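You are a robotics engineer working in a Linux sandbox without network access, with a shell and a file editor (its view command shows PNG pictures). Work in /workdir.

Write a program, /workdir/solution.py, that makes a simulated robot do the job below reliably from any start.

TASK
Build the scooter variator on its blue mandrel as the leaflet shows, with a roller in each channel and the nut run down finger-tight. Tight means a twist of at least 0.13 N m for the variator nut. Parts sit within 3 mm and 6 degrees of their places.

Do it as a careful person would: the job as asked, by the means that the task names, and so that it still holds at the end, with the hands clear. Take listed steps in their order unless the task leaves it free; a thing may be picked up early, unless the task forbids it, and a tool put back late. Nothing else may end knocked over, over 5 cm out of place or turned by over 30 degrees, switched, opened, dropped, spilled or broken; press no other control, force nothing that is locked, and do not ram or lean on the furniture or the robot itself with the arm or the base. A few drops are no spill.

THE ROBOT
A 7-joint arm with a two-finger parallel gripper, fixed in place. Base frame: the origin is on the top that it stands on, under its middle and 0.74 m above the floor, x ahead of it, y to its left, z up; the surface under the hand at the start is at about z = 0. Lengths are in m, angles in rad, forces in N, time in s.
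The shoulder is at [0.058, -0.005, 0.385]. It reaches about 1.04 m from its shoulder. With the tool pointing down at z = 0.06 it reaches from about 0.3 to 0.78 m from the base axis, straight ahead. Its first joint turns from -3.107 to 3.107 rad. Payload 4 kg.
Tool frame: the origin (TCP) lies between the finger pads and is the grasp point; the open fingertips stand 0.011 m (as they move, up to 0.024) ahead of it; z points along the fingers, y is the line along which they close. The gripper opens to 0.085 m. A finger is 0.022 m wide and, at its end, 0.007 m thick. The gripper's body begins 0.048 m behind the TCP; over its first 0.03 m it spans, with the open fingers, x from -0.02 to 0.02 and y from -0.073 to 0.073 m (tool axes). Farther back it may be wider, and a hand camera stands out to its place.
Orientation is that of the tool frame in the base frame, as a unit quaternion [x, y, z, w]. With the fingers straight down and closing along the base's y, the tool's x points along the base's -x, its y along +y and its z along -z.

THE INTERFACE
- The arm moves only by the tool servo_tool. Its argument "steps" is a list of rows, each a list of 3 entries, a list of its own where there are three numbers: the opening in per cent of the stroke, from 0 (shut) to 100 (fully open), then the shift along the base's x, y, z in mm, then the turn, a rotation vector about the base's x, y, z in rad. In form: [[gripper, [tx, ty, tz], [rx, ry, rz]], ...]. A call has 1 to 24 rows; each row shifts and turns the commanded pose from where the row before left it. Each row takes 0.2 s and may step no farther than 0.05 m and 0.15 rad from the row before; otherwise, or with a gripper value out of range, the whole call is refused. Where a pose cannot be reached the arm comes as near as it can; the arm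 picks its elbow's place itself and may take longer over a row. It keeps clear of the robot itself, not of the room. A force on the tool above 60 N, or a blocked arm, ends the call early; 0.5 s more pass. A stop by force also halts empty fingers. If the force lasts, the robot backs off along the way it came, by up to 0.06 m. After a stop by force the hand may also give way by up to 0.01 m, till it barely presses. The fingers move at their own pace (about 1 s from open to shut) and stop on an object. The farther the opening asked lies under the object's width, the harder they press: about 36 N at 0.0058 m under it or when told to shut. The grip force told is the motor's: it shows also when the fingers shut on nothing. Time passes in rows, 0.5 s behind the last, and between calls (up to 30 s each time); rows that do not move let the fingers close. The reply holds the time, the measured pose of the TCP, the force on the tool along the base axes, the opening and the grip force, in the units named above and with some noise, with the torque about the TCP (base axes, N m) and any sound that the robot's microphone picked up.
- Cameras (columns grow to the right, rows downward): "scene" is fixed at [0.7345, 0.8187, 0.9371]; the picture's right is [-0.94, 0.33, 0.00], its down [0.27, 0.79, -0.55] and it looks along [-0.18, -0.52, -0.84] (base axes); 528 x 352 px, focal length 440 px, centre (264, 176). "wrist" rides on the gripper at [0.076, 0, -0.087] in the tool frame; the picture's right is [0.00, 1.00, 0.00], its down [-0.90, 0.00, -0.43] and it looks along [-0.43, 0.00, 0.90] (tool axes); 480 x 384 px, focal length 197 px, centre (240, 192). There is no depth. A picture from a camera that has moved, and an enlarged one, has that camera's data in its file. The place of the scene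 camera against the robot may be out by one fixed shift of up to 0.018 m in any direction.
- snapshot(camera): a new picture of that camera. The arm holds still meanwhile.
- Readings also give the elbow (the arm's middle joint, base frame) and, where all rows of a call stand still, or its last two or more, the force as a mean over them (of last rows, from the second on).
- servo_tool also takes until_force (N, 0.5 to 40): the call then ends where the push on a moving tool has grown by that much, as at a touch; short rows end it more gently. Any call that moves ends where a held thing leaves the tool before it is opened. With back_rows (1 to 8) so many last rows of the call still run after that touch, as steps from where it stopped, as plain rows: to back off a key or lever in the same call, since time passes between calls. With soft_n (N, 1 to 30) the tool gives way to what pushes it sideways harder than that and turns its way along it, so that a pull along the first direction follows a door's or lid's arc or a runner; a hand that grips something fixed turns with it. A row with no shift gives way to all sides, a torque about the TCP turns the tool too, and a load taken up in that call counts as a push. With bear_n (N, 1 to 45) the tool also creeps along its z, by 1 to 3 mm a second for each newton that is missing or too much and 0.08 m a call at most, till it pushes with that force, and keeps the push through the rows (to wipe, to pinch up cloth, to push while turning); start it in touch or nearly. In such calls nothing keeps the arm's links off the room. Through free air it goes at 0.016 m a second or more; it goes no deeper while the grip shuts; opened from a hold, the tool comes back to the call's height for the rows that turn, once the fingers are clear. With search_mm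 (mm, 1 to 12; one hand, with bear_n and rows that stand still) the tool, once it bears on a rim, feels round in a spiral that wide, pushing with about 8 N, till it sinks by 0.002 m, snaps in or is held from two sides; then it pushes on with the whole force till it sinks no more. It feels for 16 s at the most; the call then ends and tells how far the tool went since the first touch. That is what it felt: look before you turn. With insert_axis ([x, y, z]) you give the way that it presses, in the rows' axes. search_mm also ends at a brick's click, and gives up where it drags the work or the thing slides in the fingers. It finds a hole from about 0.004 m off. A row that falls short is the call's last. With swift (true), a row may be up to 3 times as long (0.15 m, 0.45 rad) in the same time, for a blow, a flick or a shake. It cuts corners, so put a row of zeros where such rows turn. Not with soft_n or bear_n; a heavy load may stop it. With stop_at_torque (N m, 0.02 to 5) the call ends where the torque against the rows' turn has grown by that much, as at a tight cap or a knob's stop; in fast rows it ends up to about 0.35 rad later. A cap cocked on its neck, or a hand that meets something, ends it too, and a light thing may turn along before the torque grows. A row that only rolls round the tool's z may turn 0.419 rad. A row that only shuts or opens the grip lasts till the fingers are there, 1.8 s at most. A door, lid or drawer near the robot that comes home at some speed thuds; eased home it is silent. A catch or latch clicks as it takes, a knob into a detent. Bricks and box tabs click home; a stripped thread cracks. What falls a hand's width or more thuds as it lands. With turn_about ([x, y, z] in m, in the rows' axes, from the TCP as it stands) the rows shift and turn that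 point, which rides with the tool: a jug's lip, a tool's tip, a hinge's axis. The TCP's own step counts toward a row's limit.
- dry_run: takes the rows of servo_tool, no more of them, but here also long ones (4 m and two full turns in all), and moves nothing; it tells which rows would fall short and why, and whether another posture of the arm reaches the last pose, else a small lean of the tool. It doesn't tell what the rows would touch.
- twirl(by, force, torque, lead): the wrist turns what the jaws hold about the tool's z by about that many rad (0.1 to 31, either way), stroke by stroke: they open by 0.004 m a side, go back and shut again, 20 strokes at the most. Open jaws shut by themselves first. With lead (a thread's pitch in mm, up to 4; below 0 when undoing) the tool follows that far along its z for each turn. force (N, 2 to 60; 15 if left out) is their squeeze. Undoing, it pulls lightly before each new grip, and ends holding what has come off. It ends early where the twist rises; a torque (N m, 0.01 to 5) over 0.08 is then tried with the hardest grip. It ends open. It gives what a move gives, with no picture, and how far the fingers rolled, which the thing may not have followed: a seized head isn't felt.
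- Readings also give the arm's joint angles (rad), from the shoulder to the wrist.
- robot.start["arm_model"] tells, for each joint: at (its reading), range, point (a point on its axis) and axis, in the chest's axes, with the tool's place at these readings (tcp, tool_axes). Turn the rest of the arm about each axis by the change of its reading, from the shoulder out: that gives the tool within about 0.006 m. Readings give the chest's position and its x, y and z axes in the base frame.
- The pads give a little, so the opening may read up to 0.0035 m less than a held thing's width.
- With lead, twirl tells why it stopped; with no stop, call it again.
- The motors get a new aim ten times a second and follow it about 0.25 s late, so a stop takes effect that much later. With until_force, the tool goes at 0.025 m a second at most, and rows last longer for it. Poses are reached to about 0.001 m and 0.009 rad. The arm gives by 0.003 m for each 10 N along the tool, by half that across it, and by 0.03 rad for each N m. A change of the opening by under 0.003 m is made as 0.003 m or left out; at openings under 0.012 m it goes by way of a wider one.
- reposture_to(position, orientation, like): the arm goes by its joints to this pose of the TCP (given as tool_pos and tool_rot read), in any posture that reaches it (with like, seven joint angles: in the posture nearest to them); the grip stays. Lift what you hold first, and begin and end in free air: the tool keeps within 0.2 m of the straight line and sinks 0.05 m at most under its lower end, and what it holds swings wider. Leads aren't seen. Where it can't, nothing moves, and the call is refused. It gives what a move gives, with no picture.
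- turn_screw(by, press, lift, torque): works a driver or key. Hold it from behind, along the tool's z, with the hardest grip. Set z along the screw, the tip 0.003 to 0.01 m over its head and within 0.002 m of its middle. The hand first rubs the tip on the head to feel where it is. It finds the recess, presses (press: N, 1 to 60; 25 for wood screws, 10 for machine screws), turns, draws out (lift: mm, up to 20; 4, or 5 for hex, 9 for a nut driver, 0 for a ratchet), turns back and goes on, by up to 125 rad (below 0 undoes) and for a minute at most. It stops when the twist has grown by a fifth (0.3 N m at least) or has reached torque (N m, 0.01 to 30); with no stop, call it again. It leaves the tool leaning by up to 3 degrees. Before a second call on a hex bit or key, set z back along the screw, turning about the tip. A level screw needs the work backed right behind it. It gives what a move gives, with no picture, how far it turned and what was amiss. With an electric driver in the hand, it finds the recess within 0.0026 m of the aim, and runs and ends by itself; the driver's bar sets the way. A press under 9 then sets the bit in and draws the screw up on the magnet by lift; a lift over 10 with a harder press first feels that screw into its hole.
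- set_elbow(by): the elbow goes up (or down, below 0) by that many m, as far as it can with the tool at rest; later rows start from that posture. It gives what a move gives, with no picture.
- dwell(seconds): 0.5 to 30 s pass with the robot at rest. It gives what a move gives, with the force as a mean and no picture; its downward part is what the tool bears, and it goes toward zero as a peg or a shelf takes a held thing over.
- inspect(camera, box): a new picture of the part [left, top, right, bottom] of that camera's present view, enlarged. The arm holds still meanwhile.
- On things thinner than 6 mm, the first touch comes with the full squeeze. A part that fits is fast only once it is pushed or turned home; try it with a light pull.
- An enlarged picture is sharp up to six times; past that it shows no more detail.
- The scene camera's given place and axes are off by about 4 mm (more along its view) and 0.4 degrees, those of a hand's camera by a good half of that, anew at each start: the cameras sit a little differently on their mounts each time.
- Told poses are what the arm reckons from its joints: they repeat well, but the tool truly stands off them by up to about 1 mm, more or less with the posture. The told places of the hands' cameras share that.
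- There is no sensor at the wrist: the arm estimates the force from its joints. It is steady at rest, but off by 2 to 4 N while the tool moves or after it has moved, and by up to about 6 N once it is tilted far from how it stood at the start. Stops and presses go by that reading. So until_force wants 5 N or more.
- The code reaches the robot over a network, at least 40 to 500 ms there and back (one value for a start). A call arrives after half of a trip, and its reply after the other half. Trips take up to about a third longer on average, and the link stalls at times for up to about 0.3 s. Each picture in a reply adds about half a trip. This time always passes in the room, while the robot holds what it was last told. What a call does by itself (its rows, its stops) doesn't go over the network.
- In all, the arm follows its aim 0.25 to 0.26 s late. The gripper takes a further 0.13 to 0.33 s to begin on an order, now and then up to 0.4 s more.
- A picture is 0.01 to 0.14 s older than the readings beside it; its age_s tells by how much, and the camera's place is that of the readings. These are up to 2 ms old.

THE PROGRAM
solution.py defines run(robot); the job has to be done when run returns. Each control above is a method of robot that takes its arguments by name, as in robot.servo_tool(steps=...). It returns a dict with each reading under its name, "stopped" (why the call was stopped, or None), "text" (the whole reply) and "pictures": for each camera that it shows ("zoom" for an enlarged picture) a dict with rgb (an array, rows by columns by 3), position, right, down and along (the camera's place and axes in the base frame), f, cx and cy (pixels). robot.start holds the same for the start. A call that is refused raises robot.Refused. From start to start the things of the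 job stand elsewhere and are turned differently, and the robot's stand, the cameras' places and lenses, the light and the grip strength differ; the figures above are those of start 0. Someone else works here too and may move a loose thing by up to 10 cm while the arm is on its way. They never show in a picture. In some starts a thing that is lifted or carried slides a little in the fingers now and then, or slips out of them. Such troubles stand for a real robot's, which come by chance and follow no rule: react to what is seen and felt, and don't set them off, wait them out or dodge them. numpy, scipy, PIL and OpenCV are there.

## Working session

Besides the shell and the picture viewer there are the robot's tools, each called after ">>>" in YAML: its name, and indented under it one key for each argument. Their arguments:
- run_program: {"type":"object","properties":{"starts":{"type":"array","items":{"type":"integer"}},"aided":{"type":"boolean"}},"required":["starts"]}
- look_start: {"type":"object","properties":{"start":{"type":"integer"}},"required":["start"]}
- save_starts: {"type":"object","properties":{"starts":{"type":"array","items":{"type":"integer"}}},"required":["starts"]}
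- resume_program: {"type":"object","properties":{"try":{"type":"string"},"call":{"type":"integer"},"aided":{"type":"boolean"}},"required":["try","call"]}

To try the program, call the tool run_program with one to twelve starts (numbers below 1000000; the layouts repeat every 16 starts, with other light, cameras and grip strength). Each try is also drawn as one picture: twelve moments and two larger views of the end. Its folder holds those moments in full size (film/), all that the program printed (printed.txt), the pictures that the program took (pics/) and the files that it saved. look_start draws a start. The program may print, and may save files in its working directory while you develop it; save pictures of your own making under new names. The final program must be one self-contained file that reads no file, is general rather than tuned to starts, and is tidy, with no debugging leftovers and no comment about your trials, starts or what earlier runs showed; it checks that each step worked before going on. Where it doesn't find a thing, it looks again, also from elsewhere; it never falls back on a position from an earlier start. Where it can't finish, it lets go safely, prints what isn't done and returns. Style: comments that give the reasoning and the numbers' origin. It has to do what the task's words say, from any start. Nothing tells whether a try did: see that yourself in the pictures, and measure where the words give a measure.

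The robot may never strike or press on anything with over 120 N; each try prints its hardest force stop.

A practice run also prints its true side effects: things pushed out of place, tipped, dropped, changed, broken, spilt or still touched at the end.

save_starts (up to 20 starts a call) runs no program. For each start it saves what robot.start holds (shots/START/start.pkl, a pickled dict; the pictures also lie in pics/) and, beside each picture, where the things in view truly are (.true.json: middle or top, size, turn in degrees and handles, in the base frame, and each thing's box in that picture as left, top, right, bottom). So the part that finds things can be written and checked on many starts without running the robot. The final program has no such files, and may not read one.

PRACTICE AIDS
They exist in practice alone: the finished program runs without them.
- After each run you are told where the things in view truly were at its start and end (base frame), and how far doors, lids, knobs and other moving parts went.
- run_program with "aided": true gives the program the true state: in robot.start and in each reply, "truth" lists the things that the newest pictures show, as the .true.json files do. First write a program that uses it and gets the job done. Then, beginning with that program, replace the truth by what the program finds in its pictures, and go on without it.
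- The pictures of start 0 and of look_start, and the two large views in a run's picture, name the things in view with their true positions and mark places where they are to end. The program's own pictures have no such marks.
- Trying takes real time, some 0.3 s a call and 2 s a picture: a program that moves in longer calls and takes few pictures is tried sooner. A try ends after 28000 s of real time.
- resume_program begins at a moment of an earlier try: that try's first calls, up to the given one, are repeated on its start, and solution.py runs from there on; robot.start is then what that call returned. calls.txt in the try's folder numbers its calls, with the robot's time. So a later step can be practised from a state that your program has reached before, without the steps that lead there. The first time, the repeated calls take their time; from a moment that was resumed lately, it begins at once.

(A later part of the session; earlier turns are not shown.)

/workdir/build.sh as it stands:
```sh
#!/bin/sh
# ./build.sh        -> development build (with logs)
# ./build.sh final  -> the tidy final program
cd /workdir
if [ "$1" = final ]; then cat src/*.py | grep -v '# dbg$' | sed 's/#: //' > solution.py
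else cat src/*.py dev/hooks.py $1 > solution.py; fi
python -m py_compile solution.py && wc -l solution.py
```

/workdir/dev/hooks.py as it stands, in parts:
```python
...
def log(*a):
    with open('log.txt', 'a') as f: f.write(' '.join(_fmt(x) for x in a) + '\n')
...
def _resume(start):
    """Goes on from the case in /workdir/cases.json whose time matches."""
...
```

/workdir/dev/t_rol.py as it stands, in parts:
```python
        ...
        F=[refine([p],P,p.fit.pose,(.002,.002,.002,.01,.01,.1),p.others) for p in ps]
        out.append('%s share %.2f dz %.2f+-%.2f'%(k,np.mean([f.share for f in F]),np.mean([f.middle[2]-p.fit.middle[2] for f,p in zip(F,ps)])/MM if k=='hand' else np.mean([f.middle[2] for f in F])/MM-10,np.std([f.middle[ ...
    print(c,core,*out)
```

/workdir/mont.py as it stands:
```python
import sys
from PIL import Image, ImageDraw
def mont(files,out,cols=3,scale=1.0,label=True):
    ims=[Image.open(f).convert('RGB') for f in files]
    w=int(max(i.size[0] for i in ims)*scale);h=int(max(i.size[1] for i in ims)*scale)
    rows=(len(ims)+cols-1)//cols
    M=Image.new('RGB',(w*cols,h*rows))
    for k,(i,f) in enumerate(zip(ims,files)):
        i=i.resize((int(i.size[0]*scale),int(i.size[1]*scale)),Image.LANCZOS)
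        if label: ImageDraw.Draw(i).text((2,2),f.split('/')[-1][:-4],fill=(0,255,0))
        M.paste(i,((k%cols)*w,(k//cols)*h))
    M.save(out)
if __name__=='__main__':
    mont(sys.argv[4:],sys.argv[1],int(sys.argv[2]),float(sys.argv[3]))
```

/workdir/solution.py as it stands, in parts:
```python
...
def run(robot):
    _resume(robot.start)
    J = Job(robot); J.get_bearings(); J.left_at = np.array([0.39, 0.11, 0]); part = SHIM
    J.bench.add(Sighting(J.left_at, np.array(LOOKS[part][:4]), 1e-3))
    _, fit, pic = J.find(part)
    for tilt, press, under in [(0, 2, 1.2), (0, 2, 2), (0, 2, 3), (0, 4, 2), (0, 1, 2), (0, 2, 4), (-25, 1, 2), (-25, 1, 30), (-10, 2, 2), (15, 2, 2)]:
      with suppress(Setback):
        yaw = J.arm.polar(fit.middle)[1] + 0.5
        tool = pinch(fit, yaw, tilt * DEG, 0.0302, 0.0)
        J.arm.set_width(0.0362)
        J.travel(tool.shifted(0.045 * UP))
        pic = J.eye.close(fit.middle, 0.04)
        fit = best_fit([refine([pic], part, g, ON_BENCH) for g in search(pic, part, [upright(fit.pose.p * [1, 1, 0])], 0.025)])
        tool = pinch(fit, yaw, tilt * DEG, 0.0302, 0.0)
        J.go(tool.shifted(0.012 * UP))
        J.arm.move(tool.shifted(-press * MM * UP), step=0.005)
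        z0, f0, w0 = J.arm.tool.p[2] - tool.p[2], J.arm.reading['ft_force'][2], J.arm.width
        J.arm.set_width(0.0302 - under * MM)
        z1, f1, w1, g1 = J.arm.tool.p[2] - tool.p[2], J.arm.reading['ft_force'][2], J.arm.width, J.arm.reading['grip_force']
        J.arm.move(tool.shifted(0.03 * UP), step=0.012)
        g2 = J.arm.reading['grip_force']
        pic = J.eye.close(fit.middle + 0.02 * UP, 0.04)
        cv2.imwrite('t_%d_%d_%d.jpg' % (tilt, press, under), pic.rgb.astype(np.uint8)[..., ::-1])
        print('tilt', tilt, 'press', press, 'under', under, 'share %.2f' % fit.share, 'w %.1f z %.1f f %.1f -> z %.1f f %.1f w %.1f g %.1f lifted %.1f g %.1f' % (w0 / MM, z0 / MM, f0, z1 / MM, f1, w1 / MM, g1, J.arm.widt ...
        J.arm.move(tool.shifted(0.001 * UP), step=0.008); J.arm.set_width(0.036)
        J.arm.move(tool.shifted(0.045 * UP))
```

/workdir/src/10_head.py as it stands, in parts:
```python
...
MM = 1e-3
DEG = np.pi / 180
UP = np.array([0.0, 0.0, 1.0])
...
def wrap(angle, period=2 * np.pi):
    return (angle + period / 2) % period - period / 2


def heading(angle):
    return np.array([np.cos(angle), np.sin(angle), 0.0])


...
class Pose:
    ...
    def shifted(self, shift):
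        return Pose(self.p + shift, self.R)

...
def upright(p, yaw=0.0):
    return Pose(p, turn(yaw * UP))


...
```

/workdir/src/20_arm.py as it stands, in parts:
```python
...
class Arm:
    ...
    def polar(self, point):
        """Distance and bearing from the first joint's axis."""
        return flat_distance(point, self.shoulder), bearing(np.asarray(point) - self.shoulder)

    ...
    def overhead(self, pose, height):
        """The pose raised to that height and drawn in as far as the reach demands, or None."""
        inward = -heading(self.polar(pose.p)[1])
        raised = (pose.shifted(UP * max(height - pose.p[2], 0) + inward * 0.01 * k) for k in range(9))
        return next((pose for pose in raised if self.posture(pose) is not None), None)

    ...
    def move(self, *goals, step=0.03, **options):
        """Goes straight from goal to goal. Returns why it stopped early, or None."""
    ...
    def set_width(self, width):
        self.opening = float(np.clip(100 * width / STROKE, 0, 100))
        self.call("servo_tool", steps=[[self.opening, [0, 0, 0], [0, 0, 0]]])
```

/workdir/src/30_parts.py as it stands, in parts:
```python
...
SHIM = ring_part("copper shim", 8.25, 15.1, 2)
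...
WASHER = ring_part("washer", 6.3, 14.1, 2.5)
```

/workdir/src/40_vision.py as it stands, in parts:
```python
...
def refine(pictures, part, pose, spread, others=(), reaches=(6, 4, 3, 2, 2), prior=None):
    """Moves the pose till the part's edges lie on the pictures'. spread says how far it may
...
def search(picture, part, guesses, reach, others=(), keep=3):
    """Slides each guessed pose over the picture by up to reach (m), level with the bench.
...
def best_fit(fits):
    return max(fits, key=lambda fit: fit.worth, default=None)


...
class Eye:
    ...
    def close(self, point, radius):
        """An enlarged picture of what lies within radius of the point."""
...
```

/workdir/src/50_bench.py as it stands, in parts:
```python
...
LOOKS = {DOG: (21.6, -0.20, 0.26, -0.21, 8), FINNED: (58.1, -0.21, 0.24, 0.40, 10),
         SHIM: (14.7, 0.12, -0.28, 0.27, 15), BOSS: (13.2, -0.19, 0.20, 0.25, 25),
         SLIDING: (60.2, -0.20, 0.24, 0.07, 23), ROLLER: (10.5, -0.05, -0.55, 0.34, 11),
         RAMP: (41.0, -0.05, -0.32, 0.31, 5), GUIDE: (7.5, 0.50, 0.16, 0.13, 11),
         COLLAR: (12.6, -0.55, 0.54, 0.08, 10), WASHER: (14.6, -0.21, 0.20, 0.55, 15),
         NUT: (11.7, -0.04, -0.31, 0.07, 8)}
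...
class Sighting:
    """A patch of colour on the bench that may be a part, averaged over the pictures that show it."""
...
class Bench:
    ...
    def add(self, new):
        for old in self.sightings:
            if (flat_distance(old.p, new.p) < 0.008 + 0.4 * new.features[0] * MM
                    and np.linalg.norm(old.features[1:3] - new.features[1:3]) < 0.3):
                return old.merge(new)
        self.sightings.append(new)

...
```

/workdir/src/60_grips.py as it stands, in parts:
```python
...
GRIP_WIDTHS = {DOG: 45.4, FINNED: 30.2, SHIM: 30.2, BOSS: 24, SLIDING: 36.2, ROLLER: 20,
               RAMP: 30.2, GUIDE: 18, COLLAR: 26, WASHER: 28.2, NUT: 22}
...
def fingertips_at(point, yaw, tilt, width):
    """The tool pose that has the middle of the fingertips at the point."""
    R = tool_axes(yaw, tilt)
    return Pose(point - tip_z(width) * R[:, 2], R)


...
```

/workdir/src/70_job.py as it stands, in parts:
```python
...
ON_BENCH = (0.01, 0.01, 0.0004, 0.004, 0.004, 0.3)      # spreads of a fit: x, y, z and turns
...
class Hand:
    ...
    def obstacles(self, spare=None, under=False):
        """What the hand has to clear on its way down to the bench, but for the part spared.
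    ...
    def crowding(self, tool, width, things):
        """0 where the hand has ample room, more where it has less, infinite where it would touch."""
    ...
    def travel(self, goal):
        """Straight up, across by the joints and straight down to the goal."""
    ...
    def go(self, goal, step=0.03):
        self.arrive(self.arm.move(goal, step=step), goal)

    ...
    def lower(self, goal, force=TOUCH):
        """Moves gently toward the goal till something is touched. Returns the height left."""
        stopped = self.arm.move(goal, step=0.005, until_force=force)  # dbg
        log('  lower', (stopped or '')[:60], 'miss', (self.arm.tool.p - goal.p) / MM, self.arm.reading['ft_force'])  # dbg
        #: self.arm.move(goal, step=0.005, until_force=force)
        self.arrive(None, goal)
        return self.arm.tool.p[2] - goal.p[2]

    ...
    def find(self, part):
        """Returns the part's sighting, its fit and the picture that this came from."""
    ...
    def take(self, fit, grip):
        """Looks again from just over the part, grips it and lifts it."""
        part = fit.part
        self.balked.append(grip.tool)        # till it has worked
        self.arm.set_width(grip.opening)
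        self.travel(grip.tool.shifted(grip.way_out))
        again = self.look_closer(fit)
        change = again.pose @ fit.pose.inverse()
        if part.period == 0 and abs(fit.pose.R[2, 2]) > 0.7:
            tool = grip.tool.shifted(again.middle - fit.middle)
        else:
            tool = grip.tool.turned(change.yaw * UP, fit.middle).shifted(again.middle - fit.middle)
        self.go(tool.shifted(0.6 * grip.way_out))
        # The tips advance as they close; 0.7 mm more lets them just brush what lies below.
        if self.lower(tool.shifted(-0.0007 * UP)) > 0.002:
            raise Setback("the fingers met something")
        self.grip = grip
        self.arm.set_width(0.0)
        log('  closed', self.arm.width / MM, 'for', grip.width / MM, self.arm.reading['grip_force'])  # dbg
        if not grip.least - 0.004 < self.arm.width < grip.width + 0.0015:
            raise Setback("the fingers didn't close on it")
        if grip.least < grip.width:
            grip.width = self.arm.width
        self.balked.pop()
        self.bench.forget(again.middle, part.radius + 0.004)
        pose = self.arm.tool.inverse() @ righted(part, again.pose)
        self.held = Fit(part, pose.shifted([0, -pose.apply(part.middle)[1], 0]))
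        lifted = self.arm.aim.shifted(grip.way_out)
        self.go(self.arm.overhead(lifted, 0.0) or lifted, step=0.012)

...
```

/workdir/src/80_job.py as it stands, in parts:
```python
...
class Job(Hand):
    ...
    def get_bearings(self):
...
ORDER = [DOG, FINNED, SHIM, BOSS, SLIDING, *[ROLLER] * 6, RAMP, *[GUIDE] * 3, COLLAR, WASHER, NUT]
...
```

```bash
cd /workdir && for r in 021_start100 021_start102; do echo $r; grep -v "^  go" runs/$r/log.txt | tail -22 | cut -c1-150; done
cat > dev/e7.py <<'EOF'
def run(robot):
    _resume(robot.start)
    J = Job(robot); J.get_bearings(); J.left_at = np.array([0.39, 0.11, 0]); part = SHIM
    J.bench.add(Sighting(J.left_at, np.array(LOOKS[part][:4]), 1e-3))
    _, fit, pic = J.find(part)
    for n, (tilt, press, inset, under) in enumerate([(-25, 1, 0, 30), (-25, 1, -1, 30), (-25, 1, 1, 30), (-40, 1, 0, 30), (-40, 2, 0, 30), (-15, 1, 0, 30), (-25, 0, 0, 30), (-25, 3, 0, 30), (25, 1, 0, 30), (45, 1, 0, 30), (0, -0.3, 11, 30), (0, 0.2, 11, 2)]):
      with suppress(Setback):
        yaw = J.arm.polar(fit.middle)[1] + (0.5 if tilt <= 0 else 2.6)
        def pinch2():
            s, c = abs(np.sin(tilt * DEG)), np.cos(tilt * DEG)
            tips = fit.middle + np.sign(tilt or 1) * (0.011 * c - inset * MM) * heading(yaw)
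            return fingertips_at(np.array([*tips[:2], 0.011 * s]), yaw, tilt * DEG, 0.0302)
        tool = pinch2()
        J.arm.set_width(0.0362)
        J.travel(tool.shifted(0.045 * UP))
        pic = J.eye.close(fit.middle, 0.04)
        fit = best_fit([refine([pic], part, g, ON_BENCH) for g in search(pic, part, [upright(fit.pose.p * [1, 1, 0])], 0.025)])
        tool = pinch2()
        J.go(tool.shifted(0.012 * UP))
        J.arm.move(tool.shifted(-press * MM * UP), step=0.005)
        z0, f0, w0 = J.arm.tool.p[2] - tool.p[2], J.arm.reading['ft_force'][2], J.arm.width
        pic = J.eye.close(fit.middle, 0.022)
        cv2.imwrite('t_%02d_a.jpg' % n, pic.rgb.astype(np.uint8)[..., ::-1])
        J.arm.set_width(0.0302 - under * MM)
        z1, f1, w1, g1 = J.arm.tool.p[2] - tool.p[2], J.arm.reading['ft_force'][2], J.arm.width, J.arm.reading['grip_force']
        pic = J.eye.close(fit.middle, 0.022)
        cv2.imwrite('t_%02d_b.jpg' % n, pic.rgb.astype(np.uint8)[..., ::-1])
        J.arm.move(tool.shifted(0.03 * UP), step=0.012)
        g2 = J.arm.reading['grip_force']
        print(n, 'tilt', tilt, 'press', press, 'inset', inset, 'under', under, 'share %.2f' % fit.share, 'w %.1f z %.1f f %.1f -> z %.1f f %.1f w %.1f g %.1f lifted %.1f g %.1f' % (w0 / MM, z0 / MM, f0, z1 / MM, f1, w1 / MM, g1, J.arm.width / MM, g2))
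        if J.arm.width > 0.02:
            J.arm.move(tool.shifted(0.001 * UP), step=0.008); J.arm.set_width(0.036)
        J.arm.move(tool.shifted(0.045 * UP))
EOF
./build.sh dev/e7.py
```

```text
021_start100
  hue 0.841
  grip cost 0.115 yaw/tilt 17 10 open 0.0402 turn None r 0.511
  d125_hover_washer 0.882 at [255.7 472.2 1.4] [-0.10 0.12 0.14]
  lower  miss [-0.22 -0.30 0.31] [-0.1, -0.3, 1.6]
  closed 0 for 28.2 20.4
SETBACK the fingers didn't close on it at [255.7 472.4 27.7]
== washer 5 t 1696
  d126_find_washer 0.959 at [252.2 472.9 1.3] 0.646 [('drive boss', 0.22)]
  hue 0.84
  grip cost 0.116 yaw/tilt -18.9 10 open 0.0402 turn None r 0.51
  d127_hover_washer 0.86 at [252.0 473.1 1.6] [-0.16 0.12 0.29]
  lower  miss [-0.14 -0.03 0.46] [-1.1, 0.1, 2.2]
  closed 0 for 28.2 20
SETBACK the fingers didn't close on it at [252.4 472.7 27.6]
== washer 6 t 1730
  d128_find_washer 0.947 at [246.6 478.3 1.2] 0.633 [('drive boss', 0.25)]
  hue 0.837
  grip cost 0.0542 yaw/tilt -51.9 5 open 0.0402 turn None r 0.512
  d129_hover_washer 0.913 at [246.5 478.8 1.3] [-0.05 0.54 0.07]
  lower  miss [-0.31 -0.02 -0.04] [0.1, 1.0, 2.4]
  closed 0 for 28.2 19.9
SETBACK the fingers didn't close on it at [244.4 479.0 26.9]
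021_start102
  hue 0.00462
  grip cost 0.554 yaw/tilt 61 20 open 0.0422 turn None r 0.348
  d037_hover_copper 0.931 at [393.9 95.3 0.48] [-1.3 -0.56 -0.33]
  lower  miss [0.22 0.42 -0.21] [-1.1, -0.1, -0.2]
  closed 0 for 30.2 33.5
SETBACK the fingers didn't close on it at [392.3 94.8 27.3]
== copper shim 5 t 478
  d038_find_copper 0.985 at [396.8 95.9 0.76] 0.697 [('nut', 0.45)]
  hue 0.00556
  grip cost 0.455 yaw/tilt -133 0 open 0.0422 turn None r 0.35
  d039_hover_copper 0.962 at [396.3 95.5 0.06] [-0.52 -0.41 -0.70]
  lower  miss [-0.19 0.26 -0.11] [1.6, -1.1, -0.2]
  closed 28.8 for 30.2 41.8
SETBACK it slipped out at [407.5 101.4 87.1]
== copper shim 6 t 522
  d040_find_copper 0.957 at [407.2 106.4 0.77] 0.649 [('nut', 0.49)]
  hue 0.371
  grip cost 0.293 yaw/tilt 31.9 10 open 0.0422 turn None r 0.362
  d041_hover_copper 0.898 at [407.0 105.7 0.67] [-0.19 -0.64 -0.10]
  lower  miss [0.06 0.88 0.73] [-0.4, 0.6, 0.5]
  closed 0 for 30.2 31.2
SETBACK the fingers didn't close on it at [406.3 105.5 27.3]
2156 solution.py
```

>>> resume_program:
  try: "021_start102"
  call: 220

```text
start 102: the program ran to its end; ended at 544 s after 164 calls; force stops 0; side effects: none; picture: runs/024_start102/film.png
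truly, at the start (base frame, m): starter dog middle [0.44, 0.304, 0.005], turned 135.0 degrees; finned drive face middle [0.571, 0.369, 0.016], turned -43.0 degrees; copper shim middle [0.329, 0.124, 0.015], turned -139.0 degrees; long drive boss middle [0.326, 0.222, 0.018], turned 108.0 degrees; sliding face middle [0.722, 0.215, 0.021], turned 50.0 degrees; roller weight middle [0.456, -0.113, 0.01], turned 68.0 degrees; roller weight middle [0.438, 0.209, 0.01], turned -145.0 degrees; roller weight middle [0.406, 0.177, 0.01], turned -149.0 degrees; roller weight middle [0.518, 0.254, 0.01], turned 86.0 degrees; roller weight middle [0.405, 0.255, 0.01], turned -69.0 degrees; roller weight middle [0.603, 0.19, 0.01], turned 154.0 degrees; ramp plate middle [0.392, 0.013, 0.009], turned -116.0 degrees; slide guide middle [0.25, 0.272, 0.008], turned 8.0 degrees; slide guide middle [0.26, -0.018, 0.008], turned 17.0 degrees; slide guide middle [0.49, -0.076, 0.008], turned -43.0 degrees; spacer collar middle [0.176, 0.051, 0.006], turned 88.0 degrees
truly, at the end (base frame, m): finned drive face middle [0.492, 0.145, 0.05], turned -17.0 degrees; copper shim middle [0.386, 0.123, 0.001], turned -56.0 degrees; long drive boss middle [0.326, 0.222, 0.018], turned 108.0 degrees; sliding face middle [0.722, 0.215, 0.021], turned 50.0 degrees; roller weight middle [0.456, -0.113, 0.01], turned 68.0 degrees; roller weight middle [0.344, 0.295, 0.01], turned -134.0 degrees; roller weight middle [0.406, 0.177, 0.01], turned -149.0 degrees; roller weight middle [0.518, 0.254, 0.01], turned 86.0 degrees; roller weight middle [0.405, 0.255, 0.01], turned -69.0 degrees; roller weight middle [0.603, 0.19, 0.01], turned 154.0 degrees; ramp plate middle [0.392, 0.013, 0.009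], turned -116.0 degrees; slide guide middle [0.25, 0.272, 0.008], turned 8.0 degrees; slide guide middle [0.26, -0.018, 0.008], turned 17.0 degrees; slide guide middle [0.49, -0.076, 0.008], turned -43.0 degrees; spacer collar middle [0.176, 0.051, 0.006], turned 88.0 degrees; steel washer middle [0.288, 0.081, 0.015], turned -138.0 degrees
0 tilt -25 press 1 inset 0 under 30 share 0.98 w 36.9 z -0.9 f 3.7 -> z 0.1 f 3.7 w 0.0 g 33.6 lifted 0.0 g 33.9
1 tilt -25 press 1 inset -1 under 30 share 0.98 w 36.0 z -0.7 f 2.2 -> z 1.9 f 8.0 w 0.0 g 31.7 lifted 0.0 g 34.0
2 tilt -25 press 1 inset 1 under 30 share 0.99 w 36.0 z -0.7 f 2.7 -> z 0.2 f 2.0 w 29.1 g 42.3 lifted 28.8 g 41.6
3 tilt -40 press 1 inset 0 under 30 share 0.98 w 36.4 z 0.5 f 2.5 -> z 0.3 f 3.6 w 28.8 g 41.7 lifted 28.8 g 41.9
4 tilt -40 press 2 inset 0 under 30 share 0.99 w 36.0 z -0.4 f 6.8 -> z -0.0 f 9.3 w 28.8 g 42.2 lifted 28.8 g 42.1
5 tilt -15 press 1 inset 0 under 30 share 0.97 w 36.4 z 0.7 f 3.9 -> z 0.8 f 6.5 w 0.0 g 30.0 lifted 0.0 g 29.8
6 tilt -25 press 0 inset 0 under 30 share 0.98 w 36.0 z -0.2 f 0.8 -> z 0.3 f 1.3 w 28.8 g 41.5 lifted 28.8 g 41.7
7 tilt -25 press 3 inset 0 under 30 share 0.98 w 36.0 z -0.9 f 7.5 -> z -0.2 f 9.2 w 28.8 g 41.6 lifted 28.8 g 42.0
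8 tilt 25 press 1 inset 0 under 30 share 0.96 w 36.4 z -0.9 f -0.9 -> z 0.1 f 1.2 w 28.8 g 42.1 lifted 28.8 g 41.8
9 tilt 45 press 1 inset 0 under 30 share 0.98 w 36.4 z 1.7 f 6.9 -> z 2.0 f 6.1 w 0.0 g 31.8 lifted 0.0 g 30.8
10 tilt 0 press -0.3 inset 11 under 30 share 0.95 w 36.0 z -0.1 f -1.3 -> z 0.3 f -0.1 w 28.8 g 41.9 lifted 28.8 g 41.8
11 tilt 0 press 0.2 inset 11 under 2 share 0.95 w 36.0 z -0.7 f 1.0 -> z 0.2 f 1.2 w 28.8 g 2.1 lifted 28.8 g 2.2
```

```bash
cd /workdir && cat > dev/e7.py <<'EOF'
def run(robot):
    _resume(robot.start)
    J = Job(robot); J.get_bearings(); part = ORDER[0]
    J.left_at = np.array(J.resumed['left_at']) * [1, 1, 0] if part is WASHER else np.array([0.39, 0.11, 0])
    J.bench.add(Sighting(J.left_at, np.array(LOOKS[part][:4]), 1e-3))
    _, fit, pic = J.find(part); W = GRIP_WIDTHS[part] * MM
    rnd = np.random.default_rng(1); res = {}
    for n, cfg in enumerate([(0, -0.3, 11), (0, 0.3, 11), (-30, 0, 0.5), (-30, 2, 0.5), (30, 0.5, 0.5), (-40, 1, 0)] * 5):
      tilt, press, inset = cfg
      with suppress(Setback):
        def pinch2(yaw):
            s, c = abs(np.sin(tilt * DEG)), np.cos(tilt * DEG)
            tips = fit.middle + np.sign(tilt or 1) * (0.011 * c - inset * MM) * heading(yaw)
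            return fingertips_at(np.array([*tips[:2], 0.011 * s]), yaw, tilt * DEG, W)
        things = J.obstacles(fit)
        yaws = [y for y in rnd.uniform(-3.14, 3.14, 40) if J.crowding(pinch2(y).shifted(0.001 * UP), W + 0.008, things) < 2 and J.arm.overhead(pinch2(y), 0.23)]
        if not yaws: continue
        yaw = yaws[0]; tool = pinch2(yaw)
        J.arm.set_width(W + 0.007)
        J.travel(tool.shifted(0.045 * UP))
        pic = J.eye.close(fit.middle, 0.04)
        fit = best_fit([refine([pic], part, g, ON_BENCH) for g in search(pic, part, [upright(fit.pose.p * [1, 1, 0])], 0.025)])
        tool = pinch2(yaw)
        J.go(tool.shifted(0.012 * UP))
        J.arm.move(tool.shifted(-press * MM * UP), step=0.005)
        z0, f0 = J.arm.tool.p[2] - tool.p[2], J.arm.reading['ft_force'][2]
        J.arm.set_width(0)
        z1, f1, w1 = J.arm.tool.p[2] - tool.p[2], J.arm.reading['ft_force'][2], J.arm.width
        J.arm.move(tool.shifted(0.03 * UP), step=0.012)
        J.arm.move(tool.shifted(0.012 * UP + 0.01 * heading(yaw)), step=0.012)
        log(cfg, 'yaw %.0f share %.2f z %.1f f %.1f -> z %.1f f %.1f w %.1f lifted %.1f' % (wrap(yaw - J.arm.polar(tool.p)[1]) / DEG, fit.share, z0 / MM, f0, z1 / MM, f1, w1 / MM, J.arm.width / MM))
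        res.setdefault(cfg, []).append(int(w1 > 0.02) + int(J.arm.width > 0.02))
        if J.arm.width > 0.02:
            J.arm.move(tool.shifted(0.001 * UP), step=0.008); J.arm.set_width(W + 0.006)
        J.arm.move(tool.shifted(0.045 * UP))
    print(res)
EOF
./build.sh dev/e7.py
```

```text
2159 solution.py
```

>>> resume_program:
  try: "021_start102"
  call: 220

```text
start 102: the program ran to its end; ended at 427 s after 48 calls; force stops 0; side effects: none; picture: runs/025_start102/film.png
truly, at the start (base frame, m): starter dog middle [0.44, 0.304, 0.005], turned 135.0 degrees; finned drive face middle [0.571, 0.369, 0.016], turned -43.0 degrees; copper shim middle [0.329, 0.124, 0.015], turned -139.0 degrees; long drive boss middle [0.326, 0.222, 0.018], turned 108.0 degrees; sliding face middle [0.722, 0.215, 0.021], turned 50.0 degrees; roller weight middle [0.456, -0.113, 0.01], turned 68.0 degrees; roller weight middle [0.438, 0.209, 0.01], turned -145.0 degrees; roller weight middle [0.406, 0.177, 0.01], turned -149.0 degrees; roller weight middle [0.518, 0.254, 0.01], turned 86.0 degrees; roller weight middle [0.405, 0.255, 0.01], turned -69.0 degrees; roller weight middle [0.603, 0.19, 0.01], turned 154.0 degrees; ramp plate middle [0.392, 0.013, 0.009], turned -116.0 degrees; slide guide middle [0.25, 0.272, 0.008], turned 8.0 degrees; slide guide middle [0.26, -0.018, 0.008], turned 17.0 degrees; slide guide middle [0.49, -0.076, 0.008], turned -43.0 degrees; spacer collar middle [0.176, 0.051, 0.006], turned 88.0 degrees
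truly, at the end (base frame, m): 
{(0, -0.3, 11): [0], (0, 0.3, 11): [0], (-30, 0, 0.5): [0], (-30, 2, 0.5): [0]}
```

>>> resume_program:
  try: "021_start100"
  call: 766

```text
start 100: the program ran to its end; ended at 2022 s after 271 calls; force stops 0; side effects: none; picture: runs/026_start100/film.png
truly, at the start (base frame, m): starter dog middle [0.195, 0.645, 0.005], turned 29.0 degrees; finned drive face middle [0.161, 0.768, 0.016], turned 5.0 degrees; copper shim middle [0.203, 0.468, 0.015], turned -103.0 degrees; long drive boss middle [0.339, 0.706, 0.018], turned 136.0 degrees; sliding face middle [0.402, 0.81, 0.021], turned -75.0 degrees; roller weight middle [0.351, 0.647, 0.01], turned -90.0 degrees; roller weight middle [0.477, 0.533, 0.01], turned -38.0 degrees; roller weight middle [0.382, 0.581, 0.01], turned 33.0 degrees; roller weight middle [0.205, 0.586, 0.01], turned -120.0 degrees; roller weight middle [0.472, 0.588, 0.008], turned -98.0 degrees; roller weight middle [0.282, 0.288, 0.01], turned 153.0 degrees; ramp plate middle [0.325, 0.445, 0.009], turned -125.0 degrees; slide guide middle [0.428, 0.292, 0.008], turned 103.0 degrees; slide guide middle [0.364, 0.311, 0.008], turned -65.0 degrees; slide guide middle [0.233, 0.291, 0.008], turned 31.0 degrees; spacer collar middle [0.131, 0.431, 0.006], turned -179.0 degrees
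truly, at the end (base frame, m): finned drive face middle [0.295, 0.6, 0.05], turned -17.0 degrees; long drive boss middle [0.317, 0.781, 0.018], turned 137.0 degrees; sliding face middle [0.295, 0.599, 0.088], turned -91.0 degrees; roller weight middle [0.097, 0.498, 0.01], turned -94.0 degrees; ramp plate middle [0.295, 0.6, 0.105], turned -91.0 degrees; slide guide middle [0.271, 0.558, 0.101], turned -121.0 degrees; slide guide middle [0.272, 0.64, 0.1], turned 119.0 degrees; slide guide middle [0.342, 0.599, 0.1], turned -1.0 degrees; spacer collar middle [0.295, 0.6, 0.119], turned -179.0 degrees; steel washer middle [0.267, 0.523, 0.001], turned -111.0 degrees; variator nut middle [0.188, 0.312, 0.007], turned 60.0 degrees; shim rest middle [0.2, 0.436, 0.007], turned -103.0 degrees; roller holder middle [0.435, 0.605, 0.004], turned -90.0 degrees; variator leaflet middle [0.614, 0.535, 0.133], turned -90.0 degrees; gearbox cover middle [0.259, 0.128, 0.009], turned -90.0 degrees; gasket rest middle [0.435, 0.137, 0.006], turned -90.0 degrees
{(0, -0.3, 11): [2, 0, 0, 0], (0, 0.3, 11): [0, 0], (-30, 0, 0.5): [2, 2, 2, 2, 0], (-30, 2, 0.5): [2, 2, 2, 1, 0], (30, 0.5, 0.5): [2, 2, 0, 2, 1], (-40, 1, 0): [2]}
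```

```bash
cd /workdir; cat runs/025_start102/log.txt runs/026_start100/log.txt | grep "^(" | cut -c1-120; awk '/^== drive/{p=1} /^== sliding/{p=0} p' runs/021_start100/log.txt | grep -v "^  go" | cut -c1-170
```

```text
(0, -0.3, 11) yaw 143 share 0.95 z -0.5 f 0.3 -> z 2.1 f 4.5 w 0.0 lifted 0.0
(0, 0.3, 11) yaw 32 share 0.95 z -0.9 f -1.5 -> z 2.0 f 5.9 w 0.0 lifted 0.0
(-30, 0, 0.5) yaw -122 share 0.98 z -0.6 f -0.6 -> z 0.3 f 0.9 w 0.0 lifted 0.0
(-30, 2, 0.5) yaw 100 share 0.97 z 2.7 f 13.8 -> z 0.2 f 7.7 w 0.0 lifted 0.0
(0, -0.3, 11) yaw -67 share 0.39 z 3.7 f 7.3 -> z 4.7 f 8.8 w 28.0 lifted 28.0
(0, 0.3, 11) yaw 57 share 0.28 z 12.3 f 23.1 -> z 13.4 f 24.4 w 0.0 lifted 0.0
(-30, 0, 0.5) yaw 133 share 0.21 z 0.3 f 0.7 -> z 0.2 f 1.1 w 27.2 lifted 27.2
(-30, 2, 0.5) yaw 139 share 0.39 z -0.5 f 4.7 -> z -0.1 f 5.2 w 27.7 lifted 27.7
(30, 0.5, 0.5) yaw -24 share 0.89 z -0.3 f 1.4 -> z -0.1 f 2.6 w 27.2 lifted 27.2
(-40, 1, 0) yaw 123 share 0.66 z -0.7 f 1.8 -> z 0.0 f 1.4 w 27.2 lifted 27.2
(0, -0.3, 11) yaw 145 share 0.56 z -0.0 f 1.9 -> z 7.9 f 15.7 w 2.5 lifted 2.5
(0, 0.3, 11) yaw 141 share 0.12 z 11.9 f 23.4 -> z 13.5 f 24.5 w 0.0 lifted 0.0
(-30, 0, 0.5) yaw 103 share 0.85 z -0.4 f 0.6 -> z -0.2 f 1.4 w 26.9 lifted 26.9
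(-30, 2, 0.5) yaw 154 share 0.88 z -0.6 f 5.5 -> z -0.1 f 4.8 w 27.2 lifted 27.2
(30, 0.5, 0.5) yaw -18 share 0.98 z -0.7 f 2.6 -> z 0.0 f 2.5 w 27.2 lifted 27.2
(0, -0.3, 11) yaw 169 share 0.81 z 1.5 f 1.6 -> z 2.2 f 2.7 w 0.0 lifted 0.0
(-30, 0, 0.5) yaw 136 share 0.86 z 0.4 f 0.5 -> z 0.6 f 3.1 w 27.2 lifted 27.2
(-30, 2, 0.5) yaw 139 share 0.85 z -0.7 f 5.9 -> z 0.0 f 4.6 w 27.2 lifted 27.2
(30, 0.5, 0.5) yaw 34 share 0.98 z -0.7 f 1.4 -> z 2.1 f 1.1 w 0.0 lifted 0.0
(0, -0.3, 11) yaw 159 share 0.80 z 1.4 f 2.7 -> z 2.1 f 5.7 w 0.0 lifted 0.0
(-30, 0, 0.5) yaw 137 share 0.84 z -0.6 f -0.2 -> z -0.1 f 1.1 w 26.9 lifted 26.9
(-30, 2, 0.5) yaw 148 share 0.84 z -0.8 f 6.2 -> z 0.5 f 5.0 w 27.2 lifted 0.0
(30, 0.5, 0.5) yaw -36 share 0.99 z -0.7 f 1.1 -> z -0.2 f 2.4 w 27.2 lifted 27.2
(-30, 0, 0.5) yaw 153 share 0.86 z -0.5 f 1.0 -> z 0.0 f 2.5 w 0.0 lifted 0.0
(-30, 2, 0.5) yaw 150 share 0.83 z 6.5 f 14.2 -> z 2.3 f 2.8 w 0.0 lifted 0.0
(30, 0.5, 0.5) yaw 24 share 0.95 z 0.5 f 4.7 -> z 0.5 f 4.8 w 26.9 lifted 0.0
== drive boss 0 t 372
  d028_find_drive 0.871 at [339.2 705.1 17.5] 0.515 [('washer', 0.49)]
  hue 0.576
  grip cost 0.132 yaw/tilt 11.3 10 open 0.036 turn None r 0.758
  d029_hover_drive 0.908 at [338.6 705.5 17.5] [-0.51 0.39 0.02]
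  lower  miss [-0.11 0.47 0.11] [-1.1, -0.9, 1.7]
  closed 23.5 for 24 30.1
  d030_hand_drive 0.78 at [295.3 598.8 176.6] [-0.13 -0.65 0.23] [-0.84 -0.16 4.9] 
  lower  miss [-0.72 0.19 -0.25] [-3.7, -1.3, 1.2]
  reached 3.75 over seat; left -0.254
  d031_check_drive 0.912 at [295.6 599.2 84.6] [0.96 0.96 0.96]
  off [0.17 0.04 0.18] -28.3
STATE 4 call 268
```

```bash
cd /workdir && ls runs/021_start100/film runs/026_start100/film | head -40; grep -E "off |^==" runs/021_start100/log.txt | cut -c1-60 | paste -sd' ' | cut -c1-1500
```

```text
runs/021_start100/film:
00_0s.png
01_50s.png
02_101s.png
03_163s.png
04_271s.png
05_373s.png
06_590s.png
07_765s.png
08_949s.png
09_1206s.png
10_1449s.png
11_1767s.png

runs/026_start100/film:
00_0s.png
01_51s.png
02_117s.png
03_184s.png
04_303s.png
05_472s.png
06_655s.png
07_853s.png
08_1054s.png
09_1373s.png
10_1692s.png
11_2022s.png
== starter dog 0 t 197   off [-0.83 -0.51 0.28] 66.9 == finned drive face 0 t 249   off [-0.55 0.00 0.05] -20 == copper shim 0 t 316   off [-0.32 0.28 -0.61] 13.2 == drive boss 0 t 372   off [0.17 0.04 0.18] -28.3 == sliding face 0 t 426   off [0.43 -0.23 -0.12] -0.0793 == roller 0 t 499   off [0.86 0.54 2.2] 89.8 == roller 0 t 574   off [0.24 -0.15 1.7] -91.8 == roller 0 t 632   off [0.72 -0.04 2.4] 29.1 == roller 0 t 693   off [-0.84 0.10 2.9] -151   off [0.21 0.21 1.2] -151 == roller 0 t 781 == roller 1 t 915   off [0.28 0.86 1.2] 150 == roller 0 t 974   off [0.36 -0.70 2.6] -30.7 == ramp plate 0 t 1038   off [0.04 -0.21 -0.23] 119 == slide guide 0 t 1108   off [0.00 -0.27 -0.75] 118 == slide guide 0 t 1235   off [-0.72 -0.04 -0.32] -0.991 == slide guide 0 t 1333   off [-0.07 -0.22 -0.24] -121 == spacer collar 0 t 1440   off [0.37 -0.57 0.71] 21.1 == washer 0 t 1511 == washer 1 t 1558 == washer 2 t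 1595 == washer 3 t 1631 == washer 4 t 1664 == washer 5 t 1696 == washer 6 t 1730
```

```bash
cd /workdir && python mont.py /tmp/m.png 3 0.9 runs/021_start100/film/05* runs/021_start100/film/06* runs/021_start100/film/11* runs/026_start100/film/04* runs/026_start100/film/05* runs/026_start100/film/11*
```

```text
(no output)
```

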